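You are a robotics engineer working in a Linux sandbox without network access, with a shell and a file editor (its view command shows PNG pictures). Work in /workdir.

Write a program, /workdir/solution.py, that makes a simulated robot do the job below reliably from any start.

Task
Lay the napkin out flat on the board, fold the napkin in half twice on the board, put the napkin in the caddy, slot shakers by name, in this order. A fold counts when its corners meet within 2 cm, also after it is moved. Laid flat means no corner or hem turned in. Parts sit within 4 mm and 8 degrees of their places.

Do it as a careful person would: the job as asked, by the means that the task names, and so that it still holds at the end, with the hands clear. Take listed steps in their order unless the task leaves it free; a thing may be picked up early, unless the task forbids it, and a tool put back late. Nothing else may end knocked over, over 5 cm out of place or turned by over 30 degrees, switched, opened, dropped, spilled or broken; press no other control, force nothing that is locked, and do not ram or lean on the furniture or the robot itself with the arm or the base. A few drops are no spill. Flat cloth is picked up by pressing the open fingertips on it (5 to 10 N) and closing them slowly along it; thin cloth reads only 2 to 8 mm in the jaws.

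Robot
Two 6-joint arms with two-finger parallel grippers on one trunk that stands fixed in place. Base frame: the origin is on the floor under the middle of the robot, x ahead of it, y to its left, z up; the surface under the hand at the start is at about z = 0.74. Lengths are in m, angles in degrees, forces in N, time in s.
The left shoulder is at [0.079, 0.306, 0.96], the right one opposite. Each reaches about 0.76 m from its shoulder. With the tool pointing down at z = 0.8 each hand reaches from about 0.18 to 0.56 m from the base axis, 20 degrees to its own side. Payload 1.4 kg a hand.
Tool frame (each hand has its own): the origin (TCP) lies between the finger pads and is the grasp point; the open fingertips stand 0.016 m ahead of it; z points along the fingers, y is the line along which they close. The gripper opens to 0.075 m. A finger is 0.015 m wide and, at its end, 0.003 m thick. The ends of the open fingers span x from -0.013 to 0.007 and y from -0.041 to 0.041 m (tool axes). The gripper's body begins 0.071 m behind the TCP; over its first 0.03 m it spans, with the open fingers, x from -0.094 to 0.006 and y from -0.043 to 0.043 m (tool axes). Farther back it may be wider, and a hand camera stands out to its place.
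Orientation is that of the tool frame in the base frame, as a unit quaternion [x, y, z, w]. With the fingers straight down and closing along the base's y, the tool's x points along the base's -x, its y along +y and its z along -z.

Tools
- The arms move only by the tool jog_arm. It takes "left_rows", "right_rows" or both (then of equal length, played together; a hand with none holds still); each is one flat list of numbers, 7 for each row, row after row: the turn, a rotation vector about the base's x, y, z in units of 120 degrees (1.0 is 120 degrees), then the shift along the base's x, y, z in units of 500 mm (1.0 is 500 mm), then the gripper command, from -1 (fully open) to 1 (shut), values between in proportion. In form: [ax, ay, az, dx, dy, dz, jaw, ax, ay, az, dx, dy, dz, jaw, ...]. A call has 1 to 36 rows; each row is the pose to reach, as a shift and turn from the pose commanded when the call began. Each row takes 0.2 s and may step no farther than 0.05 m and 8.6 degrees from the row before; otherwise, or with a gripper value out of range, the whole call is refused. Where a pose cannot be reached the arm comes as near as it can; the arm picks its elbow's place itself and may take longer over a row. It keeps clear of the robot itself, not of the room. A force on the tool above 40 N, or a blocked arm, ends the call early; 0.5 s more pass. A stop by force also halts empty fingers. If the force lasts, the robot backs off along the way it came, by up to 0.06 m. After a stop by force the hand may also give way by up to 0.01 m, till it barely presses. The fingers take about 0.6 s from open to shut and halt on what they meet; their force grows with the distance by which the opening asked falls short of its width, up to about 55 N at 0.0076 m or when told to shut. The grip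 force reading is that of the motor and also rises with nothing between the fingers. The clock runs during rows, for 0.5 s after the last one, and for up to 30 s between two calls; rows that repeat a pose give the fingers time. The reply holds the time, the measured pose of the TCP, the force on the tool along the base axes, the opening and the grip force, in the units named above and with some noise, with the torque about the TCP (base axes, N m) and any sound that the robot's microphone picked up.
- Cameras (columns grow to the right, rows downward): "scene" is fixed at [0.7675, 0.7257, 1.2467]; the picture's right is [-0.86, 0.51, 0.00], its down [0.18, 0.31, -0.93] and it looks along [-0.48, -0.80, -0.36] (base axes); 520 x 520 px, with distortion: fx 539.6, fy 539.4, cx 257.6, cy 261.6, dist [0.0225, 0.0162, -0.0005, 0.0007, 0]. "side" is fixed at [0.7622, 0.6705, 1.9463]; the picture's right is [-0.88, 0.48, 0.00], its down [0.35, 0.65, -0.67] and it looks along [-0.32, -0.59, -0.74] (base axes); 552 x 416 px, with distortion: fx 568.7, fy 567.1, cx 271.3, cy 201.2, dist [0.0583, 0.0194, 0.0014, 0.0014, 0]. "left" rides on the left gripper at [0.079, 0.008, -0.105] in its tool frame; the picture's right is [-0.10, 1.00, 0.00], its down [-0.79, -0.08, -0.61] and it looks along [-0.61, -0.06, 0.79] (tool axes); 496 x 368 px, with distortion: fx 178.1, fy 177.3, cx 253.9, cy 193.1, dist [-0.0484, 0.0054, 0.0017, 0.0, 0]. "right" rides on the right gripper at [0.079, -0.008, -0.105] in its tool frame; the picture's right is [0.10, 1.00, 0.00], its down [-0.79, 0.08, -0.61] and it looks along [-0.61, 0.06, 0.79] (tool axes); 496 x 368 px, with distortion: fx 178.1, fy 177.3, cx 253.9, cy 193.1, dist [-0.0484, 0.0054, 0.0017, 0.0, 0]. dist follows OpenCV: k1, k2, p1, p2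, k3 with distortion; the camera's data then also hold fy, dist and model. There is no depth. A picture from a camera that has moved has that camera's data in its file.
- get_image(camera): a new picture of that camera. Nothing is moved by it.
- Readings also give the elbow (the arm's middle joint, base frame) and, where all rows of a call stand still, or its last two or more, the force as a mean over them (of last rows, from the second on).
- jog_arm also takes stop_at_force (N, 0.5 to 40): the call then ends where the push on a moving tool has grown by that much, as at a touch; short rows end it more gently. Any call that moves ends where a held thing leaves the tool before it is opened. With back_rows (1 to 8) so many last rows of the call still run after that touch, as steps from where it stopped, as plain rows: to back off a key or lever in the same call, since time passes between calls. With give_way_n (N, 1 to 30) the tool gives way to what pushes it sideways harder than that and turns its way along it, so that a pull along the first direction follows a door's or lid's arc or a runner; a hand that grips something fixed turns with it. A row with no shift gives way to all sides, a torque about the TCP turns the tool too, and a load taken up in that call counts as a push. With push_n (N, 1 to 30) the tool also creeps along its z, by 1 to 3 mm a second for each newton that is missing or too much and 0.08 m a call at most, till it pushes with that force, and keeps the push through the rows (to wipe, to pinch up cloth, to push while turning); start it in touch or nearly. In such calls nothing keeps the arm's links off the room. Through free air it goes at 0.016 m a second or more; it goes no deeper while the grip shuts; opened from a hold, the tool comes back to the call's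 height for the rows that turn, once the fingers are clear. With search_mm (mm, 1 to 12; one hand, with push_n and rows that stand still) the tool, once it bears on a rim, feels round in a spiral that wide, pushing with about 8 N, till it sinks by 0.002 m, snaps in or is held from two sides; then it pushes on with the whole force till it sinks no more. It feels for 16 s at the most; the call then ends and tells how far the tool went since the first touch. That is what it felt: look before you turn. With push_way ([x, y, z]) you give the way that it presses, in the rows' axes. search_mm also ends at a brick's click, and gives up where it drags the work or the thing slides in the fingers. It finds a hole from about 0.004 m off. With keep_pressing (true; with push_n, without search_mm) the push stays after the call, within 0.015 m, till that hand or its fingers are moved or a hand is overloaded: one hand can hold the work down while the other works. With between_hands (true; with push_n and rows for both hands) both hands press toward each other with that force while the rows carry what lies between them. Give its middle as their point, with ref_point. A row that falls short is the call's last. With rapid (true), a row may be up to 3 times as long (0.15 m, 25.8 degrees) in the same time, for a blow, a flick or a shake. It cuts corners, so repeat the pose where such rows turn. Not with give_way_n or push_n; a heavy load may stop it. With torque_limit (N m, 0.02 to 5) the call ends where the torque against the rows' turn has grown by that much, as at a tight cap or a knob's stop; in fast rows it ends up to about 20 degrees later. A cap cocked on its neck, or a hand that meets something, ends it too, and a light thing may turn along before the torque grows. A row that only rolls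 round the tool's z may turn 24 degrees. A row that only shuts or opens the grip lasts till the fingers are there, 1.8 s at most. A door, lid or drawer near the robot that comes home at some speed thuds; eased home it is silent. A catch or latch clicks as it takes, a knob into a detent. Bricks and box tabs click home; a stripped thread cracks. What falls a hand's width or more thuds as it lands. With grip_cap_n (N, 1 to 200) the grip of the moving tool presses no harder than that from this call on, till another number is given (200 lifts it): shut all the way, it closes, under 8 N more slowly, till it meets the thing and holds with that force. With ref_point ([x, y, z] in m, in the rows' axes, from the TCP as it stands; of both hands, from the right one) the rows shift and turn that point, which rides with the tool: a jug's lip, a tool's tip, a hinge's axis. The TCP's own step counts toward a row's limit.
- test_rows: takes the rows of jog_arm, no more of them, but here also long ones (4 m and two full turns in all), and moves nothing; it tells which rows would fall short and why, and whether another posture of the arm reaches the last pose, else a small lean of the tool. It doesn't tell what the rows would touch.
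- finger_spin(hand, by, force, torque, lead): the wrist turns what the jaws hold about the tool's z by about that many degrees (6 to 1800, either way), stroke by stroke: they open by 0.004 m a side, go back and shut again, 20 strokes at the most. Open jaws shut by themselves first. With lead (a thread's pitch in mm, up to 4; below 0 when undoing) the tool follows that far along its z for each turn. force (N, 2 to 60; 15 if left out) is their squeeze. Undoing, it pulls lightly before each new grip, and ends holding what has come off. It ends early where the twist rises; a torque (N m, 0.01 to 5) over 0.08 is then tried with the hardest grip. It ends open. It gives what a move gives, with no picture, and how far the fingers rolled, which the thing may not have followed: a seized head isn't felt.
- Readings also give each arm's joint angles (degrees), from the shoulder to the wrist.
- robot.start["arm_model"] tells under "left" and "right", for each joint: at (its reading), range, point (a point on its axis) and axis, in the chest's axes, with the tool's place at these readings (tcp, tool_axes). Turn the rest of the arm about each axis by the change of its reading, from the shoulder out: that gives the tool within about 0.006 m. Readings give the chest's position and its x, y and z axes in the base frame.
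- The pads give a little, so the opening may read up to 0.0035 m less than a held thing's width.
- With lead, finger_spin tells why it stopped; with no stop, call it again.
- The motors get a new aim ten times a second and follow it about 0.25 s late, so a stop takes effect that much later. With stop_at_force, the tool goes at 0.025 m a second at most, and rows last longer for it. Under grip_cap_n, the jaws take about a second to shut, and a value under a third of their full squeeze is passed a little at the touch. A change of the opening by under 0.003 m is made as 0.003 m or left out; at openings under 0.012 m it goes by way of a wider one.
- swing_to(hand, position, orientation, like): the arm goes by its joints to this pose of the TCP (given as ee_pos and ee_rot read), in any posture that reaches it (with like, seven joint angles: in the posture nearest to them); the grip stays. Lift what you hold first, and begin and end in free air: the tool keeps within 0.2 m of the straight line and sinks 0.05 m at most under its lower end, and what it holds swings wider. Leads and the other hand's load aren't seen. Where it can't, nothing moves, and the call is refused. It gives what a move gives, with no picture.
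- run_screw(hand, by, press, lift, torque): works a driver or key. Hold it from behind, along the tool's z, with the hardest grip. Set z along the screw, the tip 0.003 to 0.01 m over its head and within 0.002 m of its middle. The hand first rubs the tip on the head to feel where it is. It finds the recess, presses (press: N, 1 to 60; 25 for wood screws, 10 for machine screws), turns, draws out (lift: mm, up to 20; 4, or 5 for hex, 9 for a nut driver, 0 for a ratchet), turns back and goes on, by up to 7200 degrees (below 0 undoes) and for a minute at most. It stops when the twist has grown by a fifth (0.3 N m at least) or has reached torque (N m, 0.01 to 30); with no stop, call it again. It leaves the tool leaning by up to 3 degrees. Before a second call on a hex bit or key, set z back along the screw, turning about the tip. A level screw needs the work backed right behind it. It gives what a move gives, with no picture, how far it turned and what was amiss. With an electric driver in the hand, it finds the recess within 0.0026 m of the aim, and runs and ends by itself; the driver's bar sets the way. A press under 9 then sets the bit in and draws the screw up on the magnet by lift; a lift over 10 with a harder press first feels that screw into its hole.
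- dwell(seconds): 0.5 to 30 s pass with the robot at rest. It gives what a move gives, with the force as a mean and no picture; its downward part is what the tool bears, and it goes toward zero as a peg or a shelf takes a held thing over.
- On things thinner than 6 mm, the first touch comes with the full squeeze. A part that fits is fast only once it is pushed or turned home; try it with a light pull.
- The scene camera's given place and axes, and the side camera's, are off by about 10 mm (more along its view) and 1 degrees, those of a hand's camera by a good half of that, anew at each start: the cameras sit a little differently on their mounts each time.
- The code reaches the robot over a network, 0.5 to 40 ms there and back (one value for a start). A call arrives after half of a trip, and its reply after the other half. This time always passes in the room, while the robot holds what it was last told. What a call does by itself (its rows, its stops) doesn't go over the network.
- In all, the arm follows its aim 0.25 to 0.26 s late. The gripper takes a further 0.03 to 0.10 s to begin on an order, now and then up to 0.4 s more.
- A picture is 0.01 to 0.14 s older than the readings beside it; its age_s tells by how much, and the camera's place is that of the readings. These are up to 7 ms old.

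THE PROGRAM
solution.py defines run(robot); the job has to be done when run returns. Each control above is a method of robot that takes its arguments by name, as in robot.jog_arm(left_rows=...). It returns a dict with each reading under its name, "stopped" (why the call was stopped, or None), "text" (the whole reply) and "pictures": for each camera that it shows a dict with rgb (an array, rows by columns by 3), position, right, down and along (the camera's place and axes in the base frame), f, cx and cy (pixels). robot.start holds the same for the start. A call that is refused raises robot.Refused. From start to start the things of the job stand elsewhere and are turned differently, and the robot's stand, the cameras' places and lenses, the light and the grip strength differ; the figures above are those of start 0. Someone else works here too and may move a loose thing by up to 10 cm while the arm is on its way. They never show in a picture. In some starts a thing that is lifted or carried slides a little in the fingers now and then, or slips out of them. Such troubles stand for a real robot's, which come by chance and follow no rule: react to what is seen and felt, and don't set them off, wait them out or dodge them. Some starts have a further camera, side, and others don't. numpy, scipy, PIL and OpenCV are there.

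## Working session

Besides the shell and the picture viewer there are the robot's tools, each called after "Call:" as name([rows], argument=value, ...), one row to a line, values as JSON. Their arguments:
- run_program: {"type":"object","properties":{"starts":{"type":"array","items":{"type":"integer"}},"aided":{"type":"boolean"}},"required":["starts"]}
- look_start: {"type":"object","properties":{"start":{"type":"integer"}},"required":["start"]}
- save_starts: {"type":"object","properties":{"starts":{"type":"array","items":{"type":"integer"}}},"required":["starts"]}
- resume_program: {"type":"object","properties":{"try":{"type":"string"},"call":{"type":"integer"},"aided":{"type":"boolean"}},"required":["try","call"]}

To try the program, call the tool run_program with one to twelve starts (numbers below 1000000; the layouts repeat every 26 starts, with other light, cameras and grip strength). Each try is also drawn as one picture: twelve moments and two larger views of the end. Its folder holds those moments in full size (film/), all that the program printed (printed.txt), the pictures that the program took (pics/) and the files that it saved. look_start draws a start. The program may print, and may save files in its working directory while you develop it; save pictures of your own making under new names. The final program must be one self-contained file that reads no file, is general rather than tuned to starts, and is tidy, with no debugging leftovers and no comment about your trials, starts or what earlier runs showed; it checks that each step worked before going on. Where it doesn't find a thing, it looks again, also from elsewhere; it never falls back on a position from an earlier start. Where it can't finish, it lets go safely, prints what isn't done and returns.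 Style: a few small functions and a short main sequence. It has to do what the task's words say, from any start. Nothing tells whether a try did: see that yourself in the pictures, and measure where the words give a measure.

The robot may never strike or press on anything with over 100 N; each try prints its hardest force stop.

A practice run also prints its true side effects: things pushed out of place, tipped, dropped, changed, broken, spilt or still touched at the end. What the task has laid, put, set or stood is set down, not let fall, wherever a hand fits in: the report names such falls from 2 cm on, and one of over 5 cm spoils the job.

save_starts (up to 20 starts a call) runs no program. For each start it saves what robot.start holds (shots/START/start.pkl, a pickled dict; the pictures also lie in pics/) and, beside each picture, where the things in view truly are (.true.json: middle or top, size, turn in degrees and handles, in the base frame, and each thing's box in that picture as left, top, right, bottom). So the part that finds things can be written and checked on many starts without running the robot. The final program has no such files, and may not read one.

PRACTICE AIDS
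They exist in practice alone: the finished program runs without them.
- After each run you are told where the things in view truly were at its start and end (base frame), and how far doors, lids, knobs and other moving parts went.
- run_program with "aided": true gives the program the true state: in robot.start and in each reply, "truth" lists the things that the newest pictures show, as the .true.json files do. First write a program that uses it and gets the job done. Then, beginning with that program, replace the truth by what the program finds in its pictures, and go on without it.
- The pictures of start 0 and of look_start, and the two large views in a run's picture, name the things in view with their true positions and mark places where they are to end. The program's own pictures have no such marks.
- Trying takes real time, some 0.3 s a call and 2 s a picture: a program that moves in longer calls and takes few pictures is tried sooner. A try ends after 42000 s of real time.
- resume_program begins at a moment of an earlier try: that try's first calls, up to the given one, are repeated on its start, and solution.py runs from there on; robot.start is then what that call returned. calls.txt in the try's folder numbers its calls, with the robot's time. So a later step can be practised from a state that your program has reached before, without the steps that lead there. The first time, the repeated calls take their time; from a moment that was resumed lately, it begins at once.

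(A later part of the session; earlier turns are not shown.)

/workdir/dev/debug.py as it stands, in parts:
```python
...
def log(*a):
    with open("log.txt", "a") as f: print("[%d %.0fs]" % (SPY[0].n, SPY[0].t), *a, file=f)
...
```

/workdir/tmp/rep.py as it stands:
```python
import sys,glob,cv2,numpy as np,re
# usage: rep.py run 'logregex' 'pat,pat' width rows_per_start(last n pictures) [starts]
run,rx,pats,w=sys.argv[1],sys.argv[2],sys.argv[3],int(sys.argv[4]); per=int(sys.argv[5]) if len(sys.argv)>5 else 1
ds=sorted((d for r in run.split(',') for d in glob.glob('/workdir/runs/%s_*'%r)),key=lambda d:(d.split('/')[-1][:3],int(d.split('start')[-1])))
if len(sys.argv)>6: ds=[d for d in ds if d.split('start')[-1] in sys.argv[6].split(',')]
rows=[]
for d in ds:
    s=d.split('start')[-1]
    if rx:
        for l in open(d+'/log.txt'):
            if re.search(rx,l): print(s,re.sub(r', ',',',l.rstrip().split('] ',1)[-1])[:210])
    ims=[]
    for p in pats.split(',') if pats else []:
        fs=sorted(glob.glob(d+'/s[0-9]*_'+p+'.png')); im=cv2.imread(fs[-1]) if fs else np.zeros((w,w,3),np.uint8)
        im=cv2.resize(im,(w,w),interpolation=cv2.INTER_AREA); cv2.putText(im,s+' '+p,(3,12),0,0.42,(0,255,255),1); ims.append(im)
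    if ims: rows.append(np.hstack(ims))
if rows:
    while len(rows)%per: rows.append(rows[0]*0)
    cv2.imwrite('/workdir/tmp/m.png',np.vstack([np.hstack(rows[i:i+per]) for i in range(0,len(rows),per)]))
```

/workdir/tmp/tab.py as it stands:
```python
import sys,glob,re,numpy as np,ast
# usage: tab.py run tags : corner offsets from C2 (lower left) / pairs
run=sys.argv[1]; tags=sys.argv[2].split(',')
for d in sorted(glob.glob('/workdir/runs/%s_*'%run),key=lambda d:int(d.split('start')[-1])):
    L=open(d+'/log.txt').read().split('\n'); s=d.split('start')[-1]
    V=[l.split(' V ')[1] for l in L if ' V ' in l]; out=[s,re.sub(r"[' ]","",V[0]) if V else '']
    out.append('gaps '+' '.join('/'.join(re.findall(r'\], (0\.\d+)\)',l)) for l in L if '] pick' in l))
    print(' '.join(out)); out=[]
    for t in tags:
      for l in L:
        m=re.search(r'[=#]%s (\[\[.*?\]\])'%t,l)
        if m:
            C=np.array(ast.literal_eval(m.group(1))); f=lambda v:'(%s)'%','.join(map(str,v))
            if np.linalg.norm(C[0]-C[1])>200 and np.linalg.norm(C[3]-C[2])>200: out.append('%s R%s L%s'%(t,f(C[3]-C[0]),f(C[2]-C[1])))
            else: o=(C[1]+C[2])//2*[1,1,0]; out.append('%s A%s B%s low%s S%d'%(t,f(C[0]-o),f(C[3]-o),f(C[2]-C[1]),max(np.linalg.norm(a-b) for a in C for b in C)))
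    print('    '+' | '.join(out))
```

```bash
cd /workdir; cat > tmp/tab2.py <<'E'
import sys,glob,re,numpy as np,ast
run=sys.argv[1]; rx=sys.argv[2]
for d in sorted(glob.glob('/workdir/runs/%s_*'%run),key=lambda d:int(d.split('start')[-1])):
    L=open(d+'/log.txt').read().split('\n'); s=d.split('start')[-1]
    V=[l.split(' V ')[1] for l in L if ' V ' in l]
    print(s,re.sub(r"[' ]","",V[0]) if V else '','gaps',' '.join('/'.join(re.findall(r'\], (0\.\d+)\)',l)) for l in L if '] pick' in l),'closed',[float(l.split()[-1]) for l in L if '] closed' in l]); out=[]
    for l in L:
        m=re.search(r'[=#](%s) (\[\[.*?\]\])'%rx,l)
        if m:
            t=m.group(1); C=np.array(ast.literal_eval(m.group(2))); f=lambda v:'(%s)'%','.join(map(str,v))
            if np.linalg.norm(C[0]-C[1])>170 and np.linalg.norm(C[3]-C[2])>170: out.append('%s R%s L%s'%(t,f(C[3]-C[0]),f(C[2]-C[1])))
            else: o=C[1]*[1,1,0]; out.append('%s 2%s 0%s 3%s z%d S%d'%(t,f(C[2]-o),f(C[0]-o),f(C[3]-o),C[1][2],max(np.linalg.norm(a-b) for a in C for b in C)))
    print('    '+' | '.join(out))
E
python3 tmp/tab2.py 103 'strip|shut|down\w|square'
```

```text
1588 {order:abcde,f:0.38} gaps 0.0017/0.0022 closed [0.0067, 0.0031]
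    strip R(-15,14,2) L(-1,-1,5) | shut R(-14,16,3) L(2,-5,4) | shut R(-12,16,3) L(2,-7,4) | downa 2(-37,26,1) 0(-34,-3,1) 3(-45,-30,1) z1 S56 | downb 2(-28,23,1) 0(-24,-2,1) 3(-37,-32,1) z1 S55 | downc 2(-38,18,1) 0(-23,-1,1) 3(-34,-35,1) z1 S53 | downd 2(-32,1,4) 0(-27,8,4) 3(-32,19,4) z22 S41 | downe 2(-14,-2,3) 0(-15,10,8) 3(-21,21,4) z21 S34 | square 2(-13,-2,3) 0(-14,9,8) 3(-20,19,4) z21 S32
1614 {order:bcdef,f:0.38,pre:0.042,p:{first:left}} gaps 0.0015/0.0019 closed [0.008, 0.0038]
    strip R(-2,-5,9) L(-22,-24,0) | shut R(-5,2,7) L(-21,-15,0) | shut R(-7,5,4) L(-25,-22,0) | downb 2(-25,-19,1) 0(-35,-84,1) 3(-48,-121,1) z1 S130 | downc 2(-26,-20,1) 0(-33,-81,1) 3(-42,-111,1) z1 S118 | downd 2(-47,29,5) 0(-46,68,2) 3(-53,73,2) z1 S90 | downe 2(-37,25,4) 0(-35,64,2) 3(-47,78,2) z1 S91 | downf 2(-39,-13,1) 0(-41,-74,1) 3(-55,-98,1) z3 S112 | square 2(-43,-13,1) 0(-40,-71,1) 3(-55,-95,1) z3 S109
1640 {order:cdefa,f:0.38,p:{inset:0.026,bite:0.056}} gaps 0.0018/0.0025 closed [0.0076, 0.0067, 0.0041]
    strip R(-5,13,17) L(10,-7,4) | shut R(-1,16,20) L(8,-5,4) | shut R(1,17,20) L(10,-5,4) | shut R(2,14,19) L(9,-5,4) | downc 2(-2,-4,5) 0(-14,-44,1) 3(9,-111,1) z1 S111 | downd 2(-4,12,4) 0(-25,44,1) 3(8,62,37) z9 S68 | downe 2(3,4,4) 0(-17,43,1) 3(-4,64,29) z9 S67 | downf 2(-10,11,3) 0(-18,-27,1) 3(-8,-78,1) z1 S89 | downa 2(-12,11,3) 0(-22,-28,1) 3(-7,-79,0) z1 S90 | square 2(-11,12,2) 0(-21,-27,1) 3(-10,-80,0) z0 S92
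1666 {order:defab,f:0.38,pre:0.042} gaps 0.0017/0.002 closed [0.0082, 0.0037]
    strip R(-18,10,6) L(4,-2,1) | shut R(-9,7,3) L(12,3,0) | shut R(5,3,6) L(12,2,0) | downd 2(-19,8,6) 0(-39,40,1) 3(8,40,11) z1 S55 | downe 2(-21,9,7) 0(-36,40,2) 3(5,47,8) z1 S53 | downf 2(-25,-6,1) 0(-29,-44,1) 3(5,-87,1) z1 S87 | downa 2(-30,-8,1) 0(-32,-46,1) 3(8,-77,1) z1 S78 | downb 2(-27,-6,1) 0(-30,-46,1) 3(11,-78,1) z1 S81 | square 2(-30,-4,1) 0(-34,-44,1) 3(13,-78,1) z1 S85
1692 {order:efabc,f:0.38,p:{first:left}} gaps 0.0017/0.0021 closed [0.0082, 0.0034]
    strip R(7,1,1) L(-12,-14,0) | shut R(10,8,1) L(-13,-19,0) | shut R(7,10,1) L(-15,-24,0) | downe 2(76,21,1) 0(23,-31,1) 3(29,-18,6) z1 S78 | downf 2(65,-3,14) 0(15,12,1) 3(22,-13,1) z1 S66 | downa 2(62,1,13) 0(13,11,1) 3(29,4,1) z1 S63 | downb 2(63,4,16) 0(20,20,1) 3(37,14,1) z1 S64 | downc 2(64,4,16) 0(23,21,1) 3(40,14,1) z1 S65 | square 2(64,6,14) 0(23,22,1) 3(40,15,1) z1 S65
1718 {order:fabcd,f:0.38,pre:0.042,p:{inset:0.026,bite:0.056}} gaps 0.0017/0.002 closed [0.0087, 0.0075, 0.0072]
    strip R(-1,3,3) L(11,-8,1) | shut R(5,21,3) L(10,-18,4) | shut R(4,21,2) L(8,-21,3) | shut R(4,22,2) L(8,-20,3) | square R(2,22,1) L(6,-18,3)
1744 {order:abcde,f:0.45} gaps 0.0017/0.002 closed [0.0029]
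    strip R(-9,19,3) L(5,-13,3) | shut R(-16,39,3) L(9,-12,3) | downa 2(-8,-17,20) 0(-4,27,4) 3(0,-34,5) z12 S61 | downb 2(-3,-15,7) 0(-7,29,3) 3(-11,-20,2) z4 S49 | downc 2(-1,-13,5) 0(-10,29,5) 3(-15,-22,2) z5 S51 | downd 2(-5,47,0) 0(-13,-32,1) 3(-17,7,5) z0 S79 | downe 2(0,39,0) 0(-11,-33,1) 3(-16,8,6) z1 S72 | square 2(0,40,1) 0(-11,-33,1) 3(-17,8,5) z1 S73
1770 {order:bcdef,f:0.45,pre:0.042,p:{first:left}} gaps 0.0016/0.0022 closed [0.008, 0.0083, 0.0045]
    strip R(9,-1,10) L(-12,-13,0) | shut R(13,5,8) L(-12,-14,0) | shut R(9,6,7) L(-14,-15,0) | shut R(4,10,6) L(-14,-15,0) | downb 2(-14,-14,1) 0(-12,-67,1) 3(-8,-112,0) z1 S112 | downc 2(-16,-13,1) 0(-19,-68,1) 3(-13,-106,0) z1 S106 | downd 2(-20,19,6) 0(-26,64,2) 3(-18,86,15) z2 S88 | downe 2(-19,17,6) 0(-26,66,1) 3(-19,92,15) z3 S94 | downf 2(-13,4,1) 0(-19,-54,1) 3(-11,-88,0) z1 S92 | square 2(-14,5,1) 0(-21,-53,1) 3(-14,-87,0) z1 S92
1796 {order:cdefa,f:0.45,p:{inset:0.026,bite:0.056}} gaps  closed []
    
1822 {order:defab,f:0.45,pre:0.042} gaps 0.0019/0.0019 closed [0.0089, 0.0089, 0.0074]
    strip R(10,3,10) L(-5,-8,0) | shut R(13,8,10) L(-6,-11,0) | shut R(14,11,10) L(-8,-11,0) | shut R(21,10,12) L(-8,-13,0) | square R(16,7,9) L(-9,-12,0)
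1848 {order:efabc,f:0.45,p:{first:left}} gaps 0.0017/0.0022 closed [0.0081, 0.0028]
    strip R(7,1,1) L(-13,-14,0) | shut R(6,7,1) L(-13,-15,0) | shut R(11,8,1) L(-15,-21,0) | downe 2(35,22,1) 0(-24,25,1) 3(-18,38,3) z1 S59 | downf 2(35,-7,7) 0(-20,-24,1) 3(-14,-46,1) z10 S62 | downa 2(33,-7,7) 0(-18,-25,1) 3(-12,-46,1) z10 S59 | downb 2(32,-4,7) 0(-10,-21,1) 3(0,-38,1) z10 S47 | downc 2(30,-6,7) 0(-13,-20,1) 3(-4,-36,1) z10 S45 | square 2(30,-7,7) 0(-14,-20,1) 3(-6,-36,1) z10 S46
1874 {order:fabcd,f:0.45,pre:0.042,p:{inset:0.026,bite:0.056}} gaps 0.0015/0.0026 closed [0.0029]
    strip R(1,16,20) L(9,-3,1) | shut R(1,17,21) L(5,-1,1) | downf 2(-11,-6,1) 0(-20,-34,1) 3(-22,-83,0) z1 S85 | downa 2(-19,-7,1) 0(-21,-31,1) 3(-21,-78,0) z1 S80 | downb 2(-17,-7,1) 0(-17,-28,1) 3(-18,-78,0) z1 S80 | downc 2(-15,-7,1) 0(-20,-32,1) 3(-5,-89,2) z1 S89 | downd 2(-15,12,5) 0(-22,23,2) 3(-19,54,25) z1 S62 | square 2(-16,10,5) 0(-23,23,2) 3(-21,53,24) z1 S61
```

```bash
cd /workdir; python3 tmp/tab2.py 103 'placed\w|strip' | cut -c1-140; grep -h "#placed" runs/103_start1588/log.txt runs/103_start1692/log.txt; python3 tmp/tab.py 097 strip,held,down,square | tail -8 | cut -c1-220
```

```text
1588 {order:abcde,f:0.38} gaps 0.0017/0.0022 closed [0.0067, 0.0031]
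    placedr R(3,-2,22) L(26,-31,22) | placedl R(-14,13,2) L(16,-17,4) | strip R(-15,14,2) L(-1,-1,5)
1614 {order:bcdef,f:0.38,pre:0.042,p:{first:left}} gaps 0.0015/0.0019 closed [0.008, 0.0038]
    placedl R(8,11,40) L(17,-20,7) | placedr R(-1,7,27) L(-18,-22,0) | strip R(-2,-5,9) L(-22,-24,0)
1640 {order:cdefa,f:0.38,p:{inset:0.026,bite:0.056}} gaps 0.0018/0.0025 closed [0.0076, 0.0067, 0.0041]
    placedr R(18,23,29) L(29,-32,27) | placedl R(-5,12,17) L(19,-19,7) | strip R(-5,13,17) L(10,-7,4)
1666 {order:defab,f:0.38,pre:0.042} gaps 0.0017/0.002 closed [0.0082, 0.0037]
    placedr R(-4,0,17) L(31,-33,28) | placedl R(-20,10,6) L(21,-19,9) | strip R(-18,10,6) L(4,-2,1)
1692 {order:efabc,f:0.38,p:{first:left}} gaps 0.0017/0.0021 closed [0.0082, 0.0034]
    placedl R(12,12,32) L(18,-20,6) | placedr R(7,4,13) L(-12,-14,0) | strip R(7,1,1) L(-12,-14,0)
1718 {order:fabcd,f:0.38,pre:0.042,p:{inset:0.026,bite:0.056}} gaps 0.0017/0.002 closed [0.0087, 0.0075, 0.0072]
    placedr R(7,-6,12) L(31,-32,29) | placedl R(-1,3,3) L(22,-20,7) | strip R(-1,3,3) L(11,-8,1)
1744 {order:abcde,f:0.45} gaps 0.0017/0.002 closed [0.0029]
    placedr R(-4,0,12) L(33,-26,28) | placedl R(-9,19,3) L(22,-21,8) | strip R(-9,19,3) L(5,-13,3)
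1770 {order:bcdef,f:0.45,pre:0.042,p:{first:left}} gaps 0.0016/0.0022 closed [0.008, 0.0083, 0.0045]
    placedl R(13,14,46) L(19,-21,9) | placedr R(9,9,25) L(-12,-13,0) | strip R(9,-1,10) L(-12,-13,0)
1796 {order:cdefa,f:0.45,p:{inset:0.026,bite:0.056}} gaps  closed []
    
1822 {order:defab,f:0.45,pre:0.042} gaps 0.0019/0.0019 closed [0.0089, 0.0089, 0.0074]
    placedr R(13,6,26) L(29,-32,27) | placedl R(10,2,10) L(16,-24,9) | strip R(10,3,10) L(-5,-8,0)
1848 {order:efabc,f:0.45,p:{first:left}} gaps 0.0017/0.0022 closed [0.0081, 0.0028]
    placedl R(12,12,34) L(18,-20,9) | placedr R(7,5,14) L(-12,-13,0) | strip R(7,1,1) L(-13,-14,0)
1874 {order:fabcd,f:0.45,pre:0.042,p:{inset:0.026,bite:0.056}} gaps 0.0015/0.0026 closed [0.0029]
    placedr R(22,25,28) L(28,-29,25) | placedl R(3,15,20) L(18,-15,6) | strip R(1,16,20) L(9,-3,1)
[85 124s] #placedr [[-128, -162, 1], [-110, 154, 1], [-84, 123, 23], [-125, -164, 23]] tips [[-86, 124, 30], [-113, -151, 11]] [0.0017, 0.0022]
[89 129s] #placedl [[-128, -162, 1], [-110, 154, 1], [-94, 137, 5], [-142, -149, 3]] tips [[-95, 138, 11], [-118, -156, 39]] [0.0017, 0.0451]
[89 128s] #placedl [[-154, -161, 1], [-143, 155, 1], [-125, 135, 7], [-142, -149, 33]] tips [[-128, 137, 11], [-135, -142, 30]] [0.0015, 0.0021]
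[93 132s] #placedr [[-164, -164, 1], [-143, 151, 1], [-155, 137, 1], [-157, -160, 14]] tips [[-144, 153, 39], [-149, -154, 11]] [0.039, 0.0021]
860 {flip:1,yaw:90,inset:0.012} gaps 0.0018/0.0021 0.0027
    strip R(-12,5,4) L(-8,-8,0) | held R(7,-3,2) L(-19,-17,0) | down A(35,-9,8) B(38,-3,11) low(-23,-17,0) S50 | square A(37,-5,12) B(38,-2,20) low(-21,-19,0) S52
886 {flip:1,yaw:-90,inset:0.012,l:(ridge,0.045,0.012)} gaps 0.0023/0.0023 0.0027
    strip R(6,-12,7) L(-37,-23,5) | held R(-1,-1,12) L(-37,-22,4) | down A(-3,1,8) B(-4,-4,25) low(-38,-23,7) S44 | square A(9,9,15) B(2,3,18) low(-41,-24,0) S47
912 {flip:1,yaw:0,inset:0.015} gaps 0.0017/0.002 0.003
    strip R(6,4,4) L(-10,-17,3) | held R(5,6,7) L(-10,-17,-3) | down A(-1,-21,3) B(3,-17,11) low(-3,-16,-13) S29 | square A(-4,-13,6) B(5,-11,5) low(-10,-17,-8) S24
938 {flip:1,d:0.036,f:0.35,k:1.0,h:0.02,l:(ridge,0.045,0.012)} gaps 0.002/0.0022 0.0023
    strip R(-1,-12,4) L(-44,-27,4) | held R(-8,-12,5) L(-43,-24,3) | down A(39,-52,5) B(22,-78,5) low(-43,-28,1) S92 | square A(40,-61,7) B(8,-84,2) low(-43,-28,1) S99
```

```bash
cd /workdir; ls runs/097_start938 | grep "^s" | tail; python3 tmp/rep.py 097 '' 'held,ptop,down,square' 400 1 938,964,990,1016 | tail -3
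```

```text
s083_fold1.png
s088_pplaced.png
s094_strip.png
s102_held.png
s103_pheld.png
s105_ptop.png
s109_pdown.png
s110_down.png
s116_square.png
solution.py
```

```bash
cd /workdir; ls; wc -l parts/*.py exp/*.py; cat build.sh; ls runs | tail -5
```

```text
__pycache__
build.sh
dev
exp
last.sh
parts
pics
runs
shots
show.py
solution.py
start0
tmp
   139 parts/10_geometry.py
   213 parts/20_view.py
    96 parts/30_world.py
   235 parts/40_rig.py
   103 parts/50_napkin_sight.py
   234 parts/60_cloth.py
   123 parts/70_shaker_sight.py
   176 parts/80_shakers.py
    26 exp/base.py
    64 exp/cloth.py
    87 exp/common.py
    22 exp/e1.py
    24 exp/e10.py
    30 exp/e11.py
    20 exp/e12.py
    17 exp/e13.py
    33 exp/e14.py
    27 exp/e15.py
    34 exp/e16.py
    20 exp/e17.py
    33 exp/e18.py
    20 exp/e19.py
    20 exp/e2.py
    21 exp/e20.py
    40 exp/e21.py
    26 exp/e3.py
    26 exp/e4.py
    15 exp/e5.py
    27 exp/e6.py
    20 exp/e7.py
    25 exp/e8.py
    14 exp/e9.py
    32 exp/f1.py
    26 exp/f2.py
    14 exp/f3.py
     6 exp/f4.py
    14 exp/f5.py
    31 exp/f6.py
    12 exp/f7.py
    39 exp/g1.py
    18 exp/g2.py
    41 exp/g3.py
    19 exp/g4.py
    32 exp/g5.py
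    24 exp/h1.py
    58 exp/p1.py
    58 exp/p10.py
    47 exp/p11.py
     3 exp/p2.py
     5 exp/p3.py
    11 exp/p4.py
    67 exp/p5.py
    78 exp/p6.py
    42 exp/p7.py
    44 exp/p8.py
    23 exp/p9.py
    18 exp/q1.py
    89 exp/wrap.py
  2861 total
#!/bin/bash
# usage: build.sh [experiment file]; without one, builds the plain program
cd /workdir
if [ -n "$1" ]; then cat parts/*.py dev/debug.py "$@" > solution.py; else cat parts/*.py > solution.py; fi
python3 -m py_compile solution.py && wc -l solution.py
103_start1770
103_start1796
103_start1822
103_start1848
103_start1874
```

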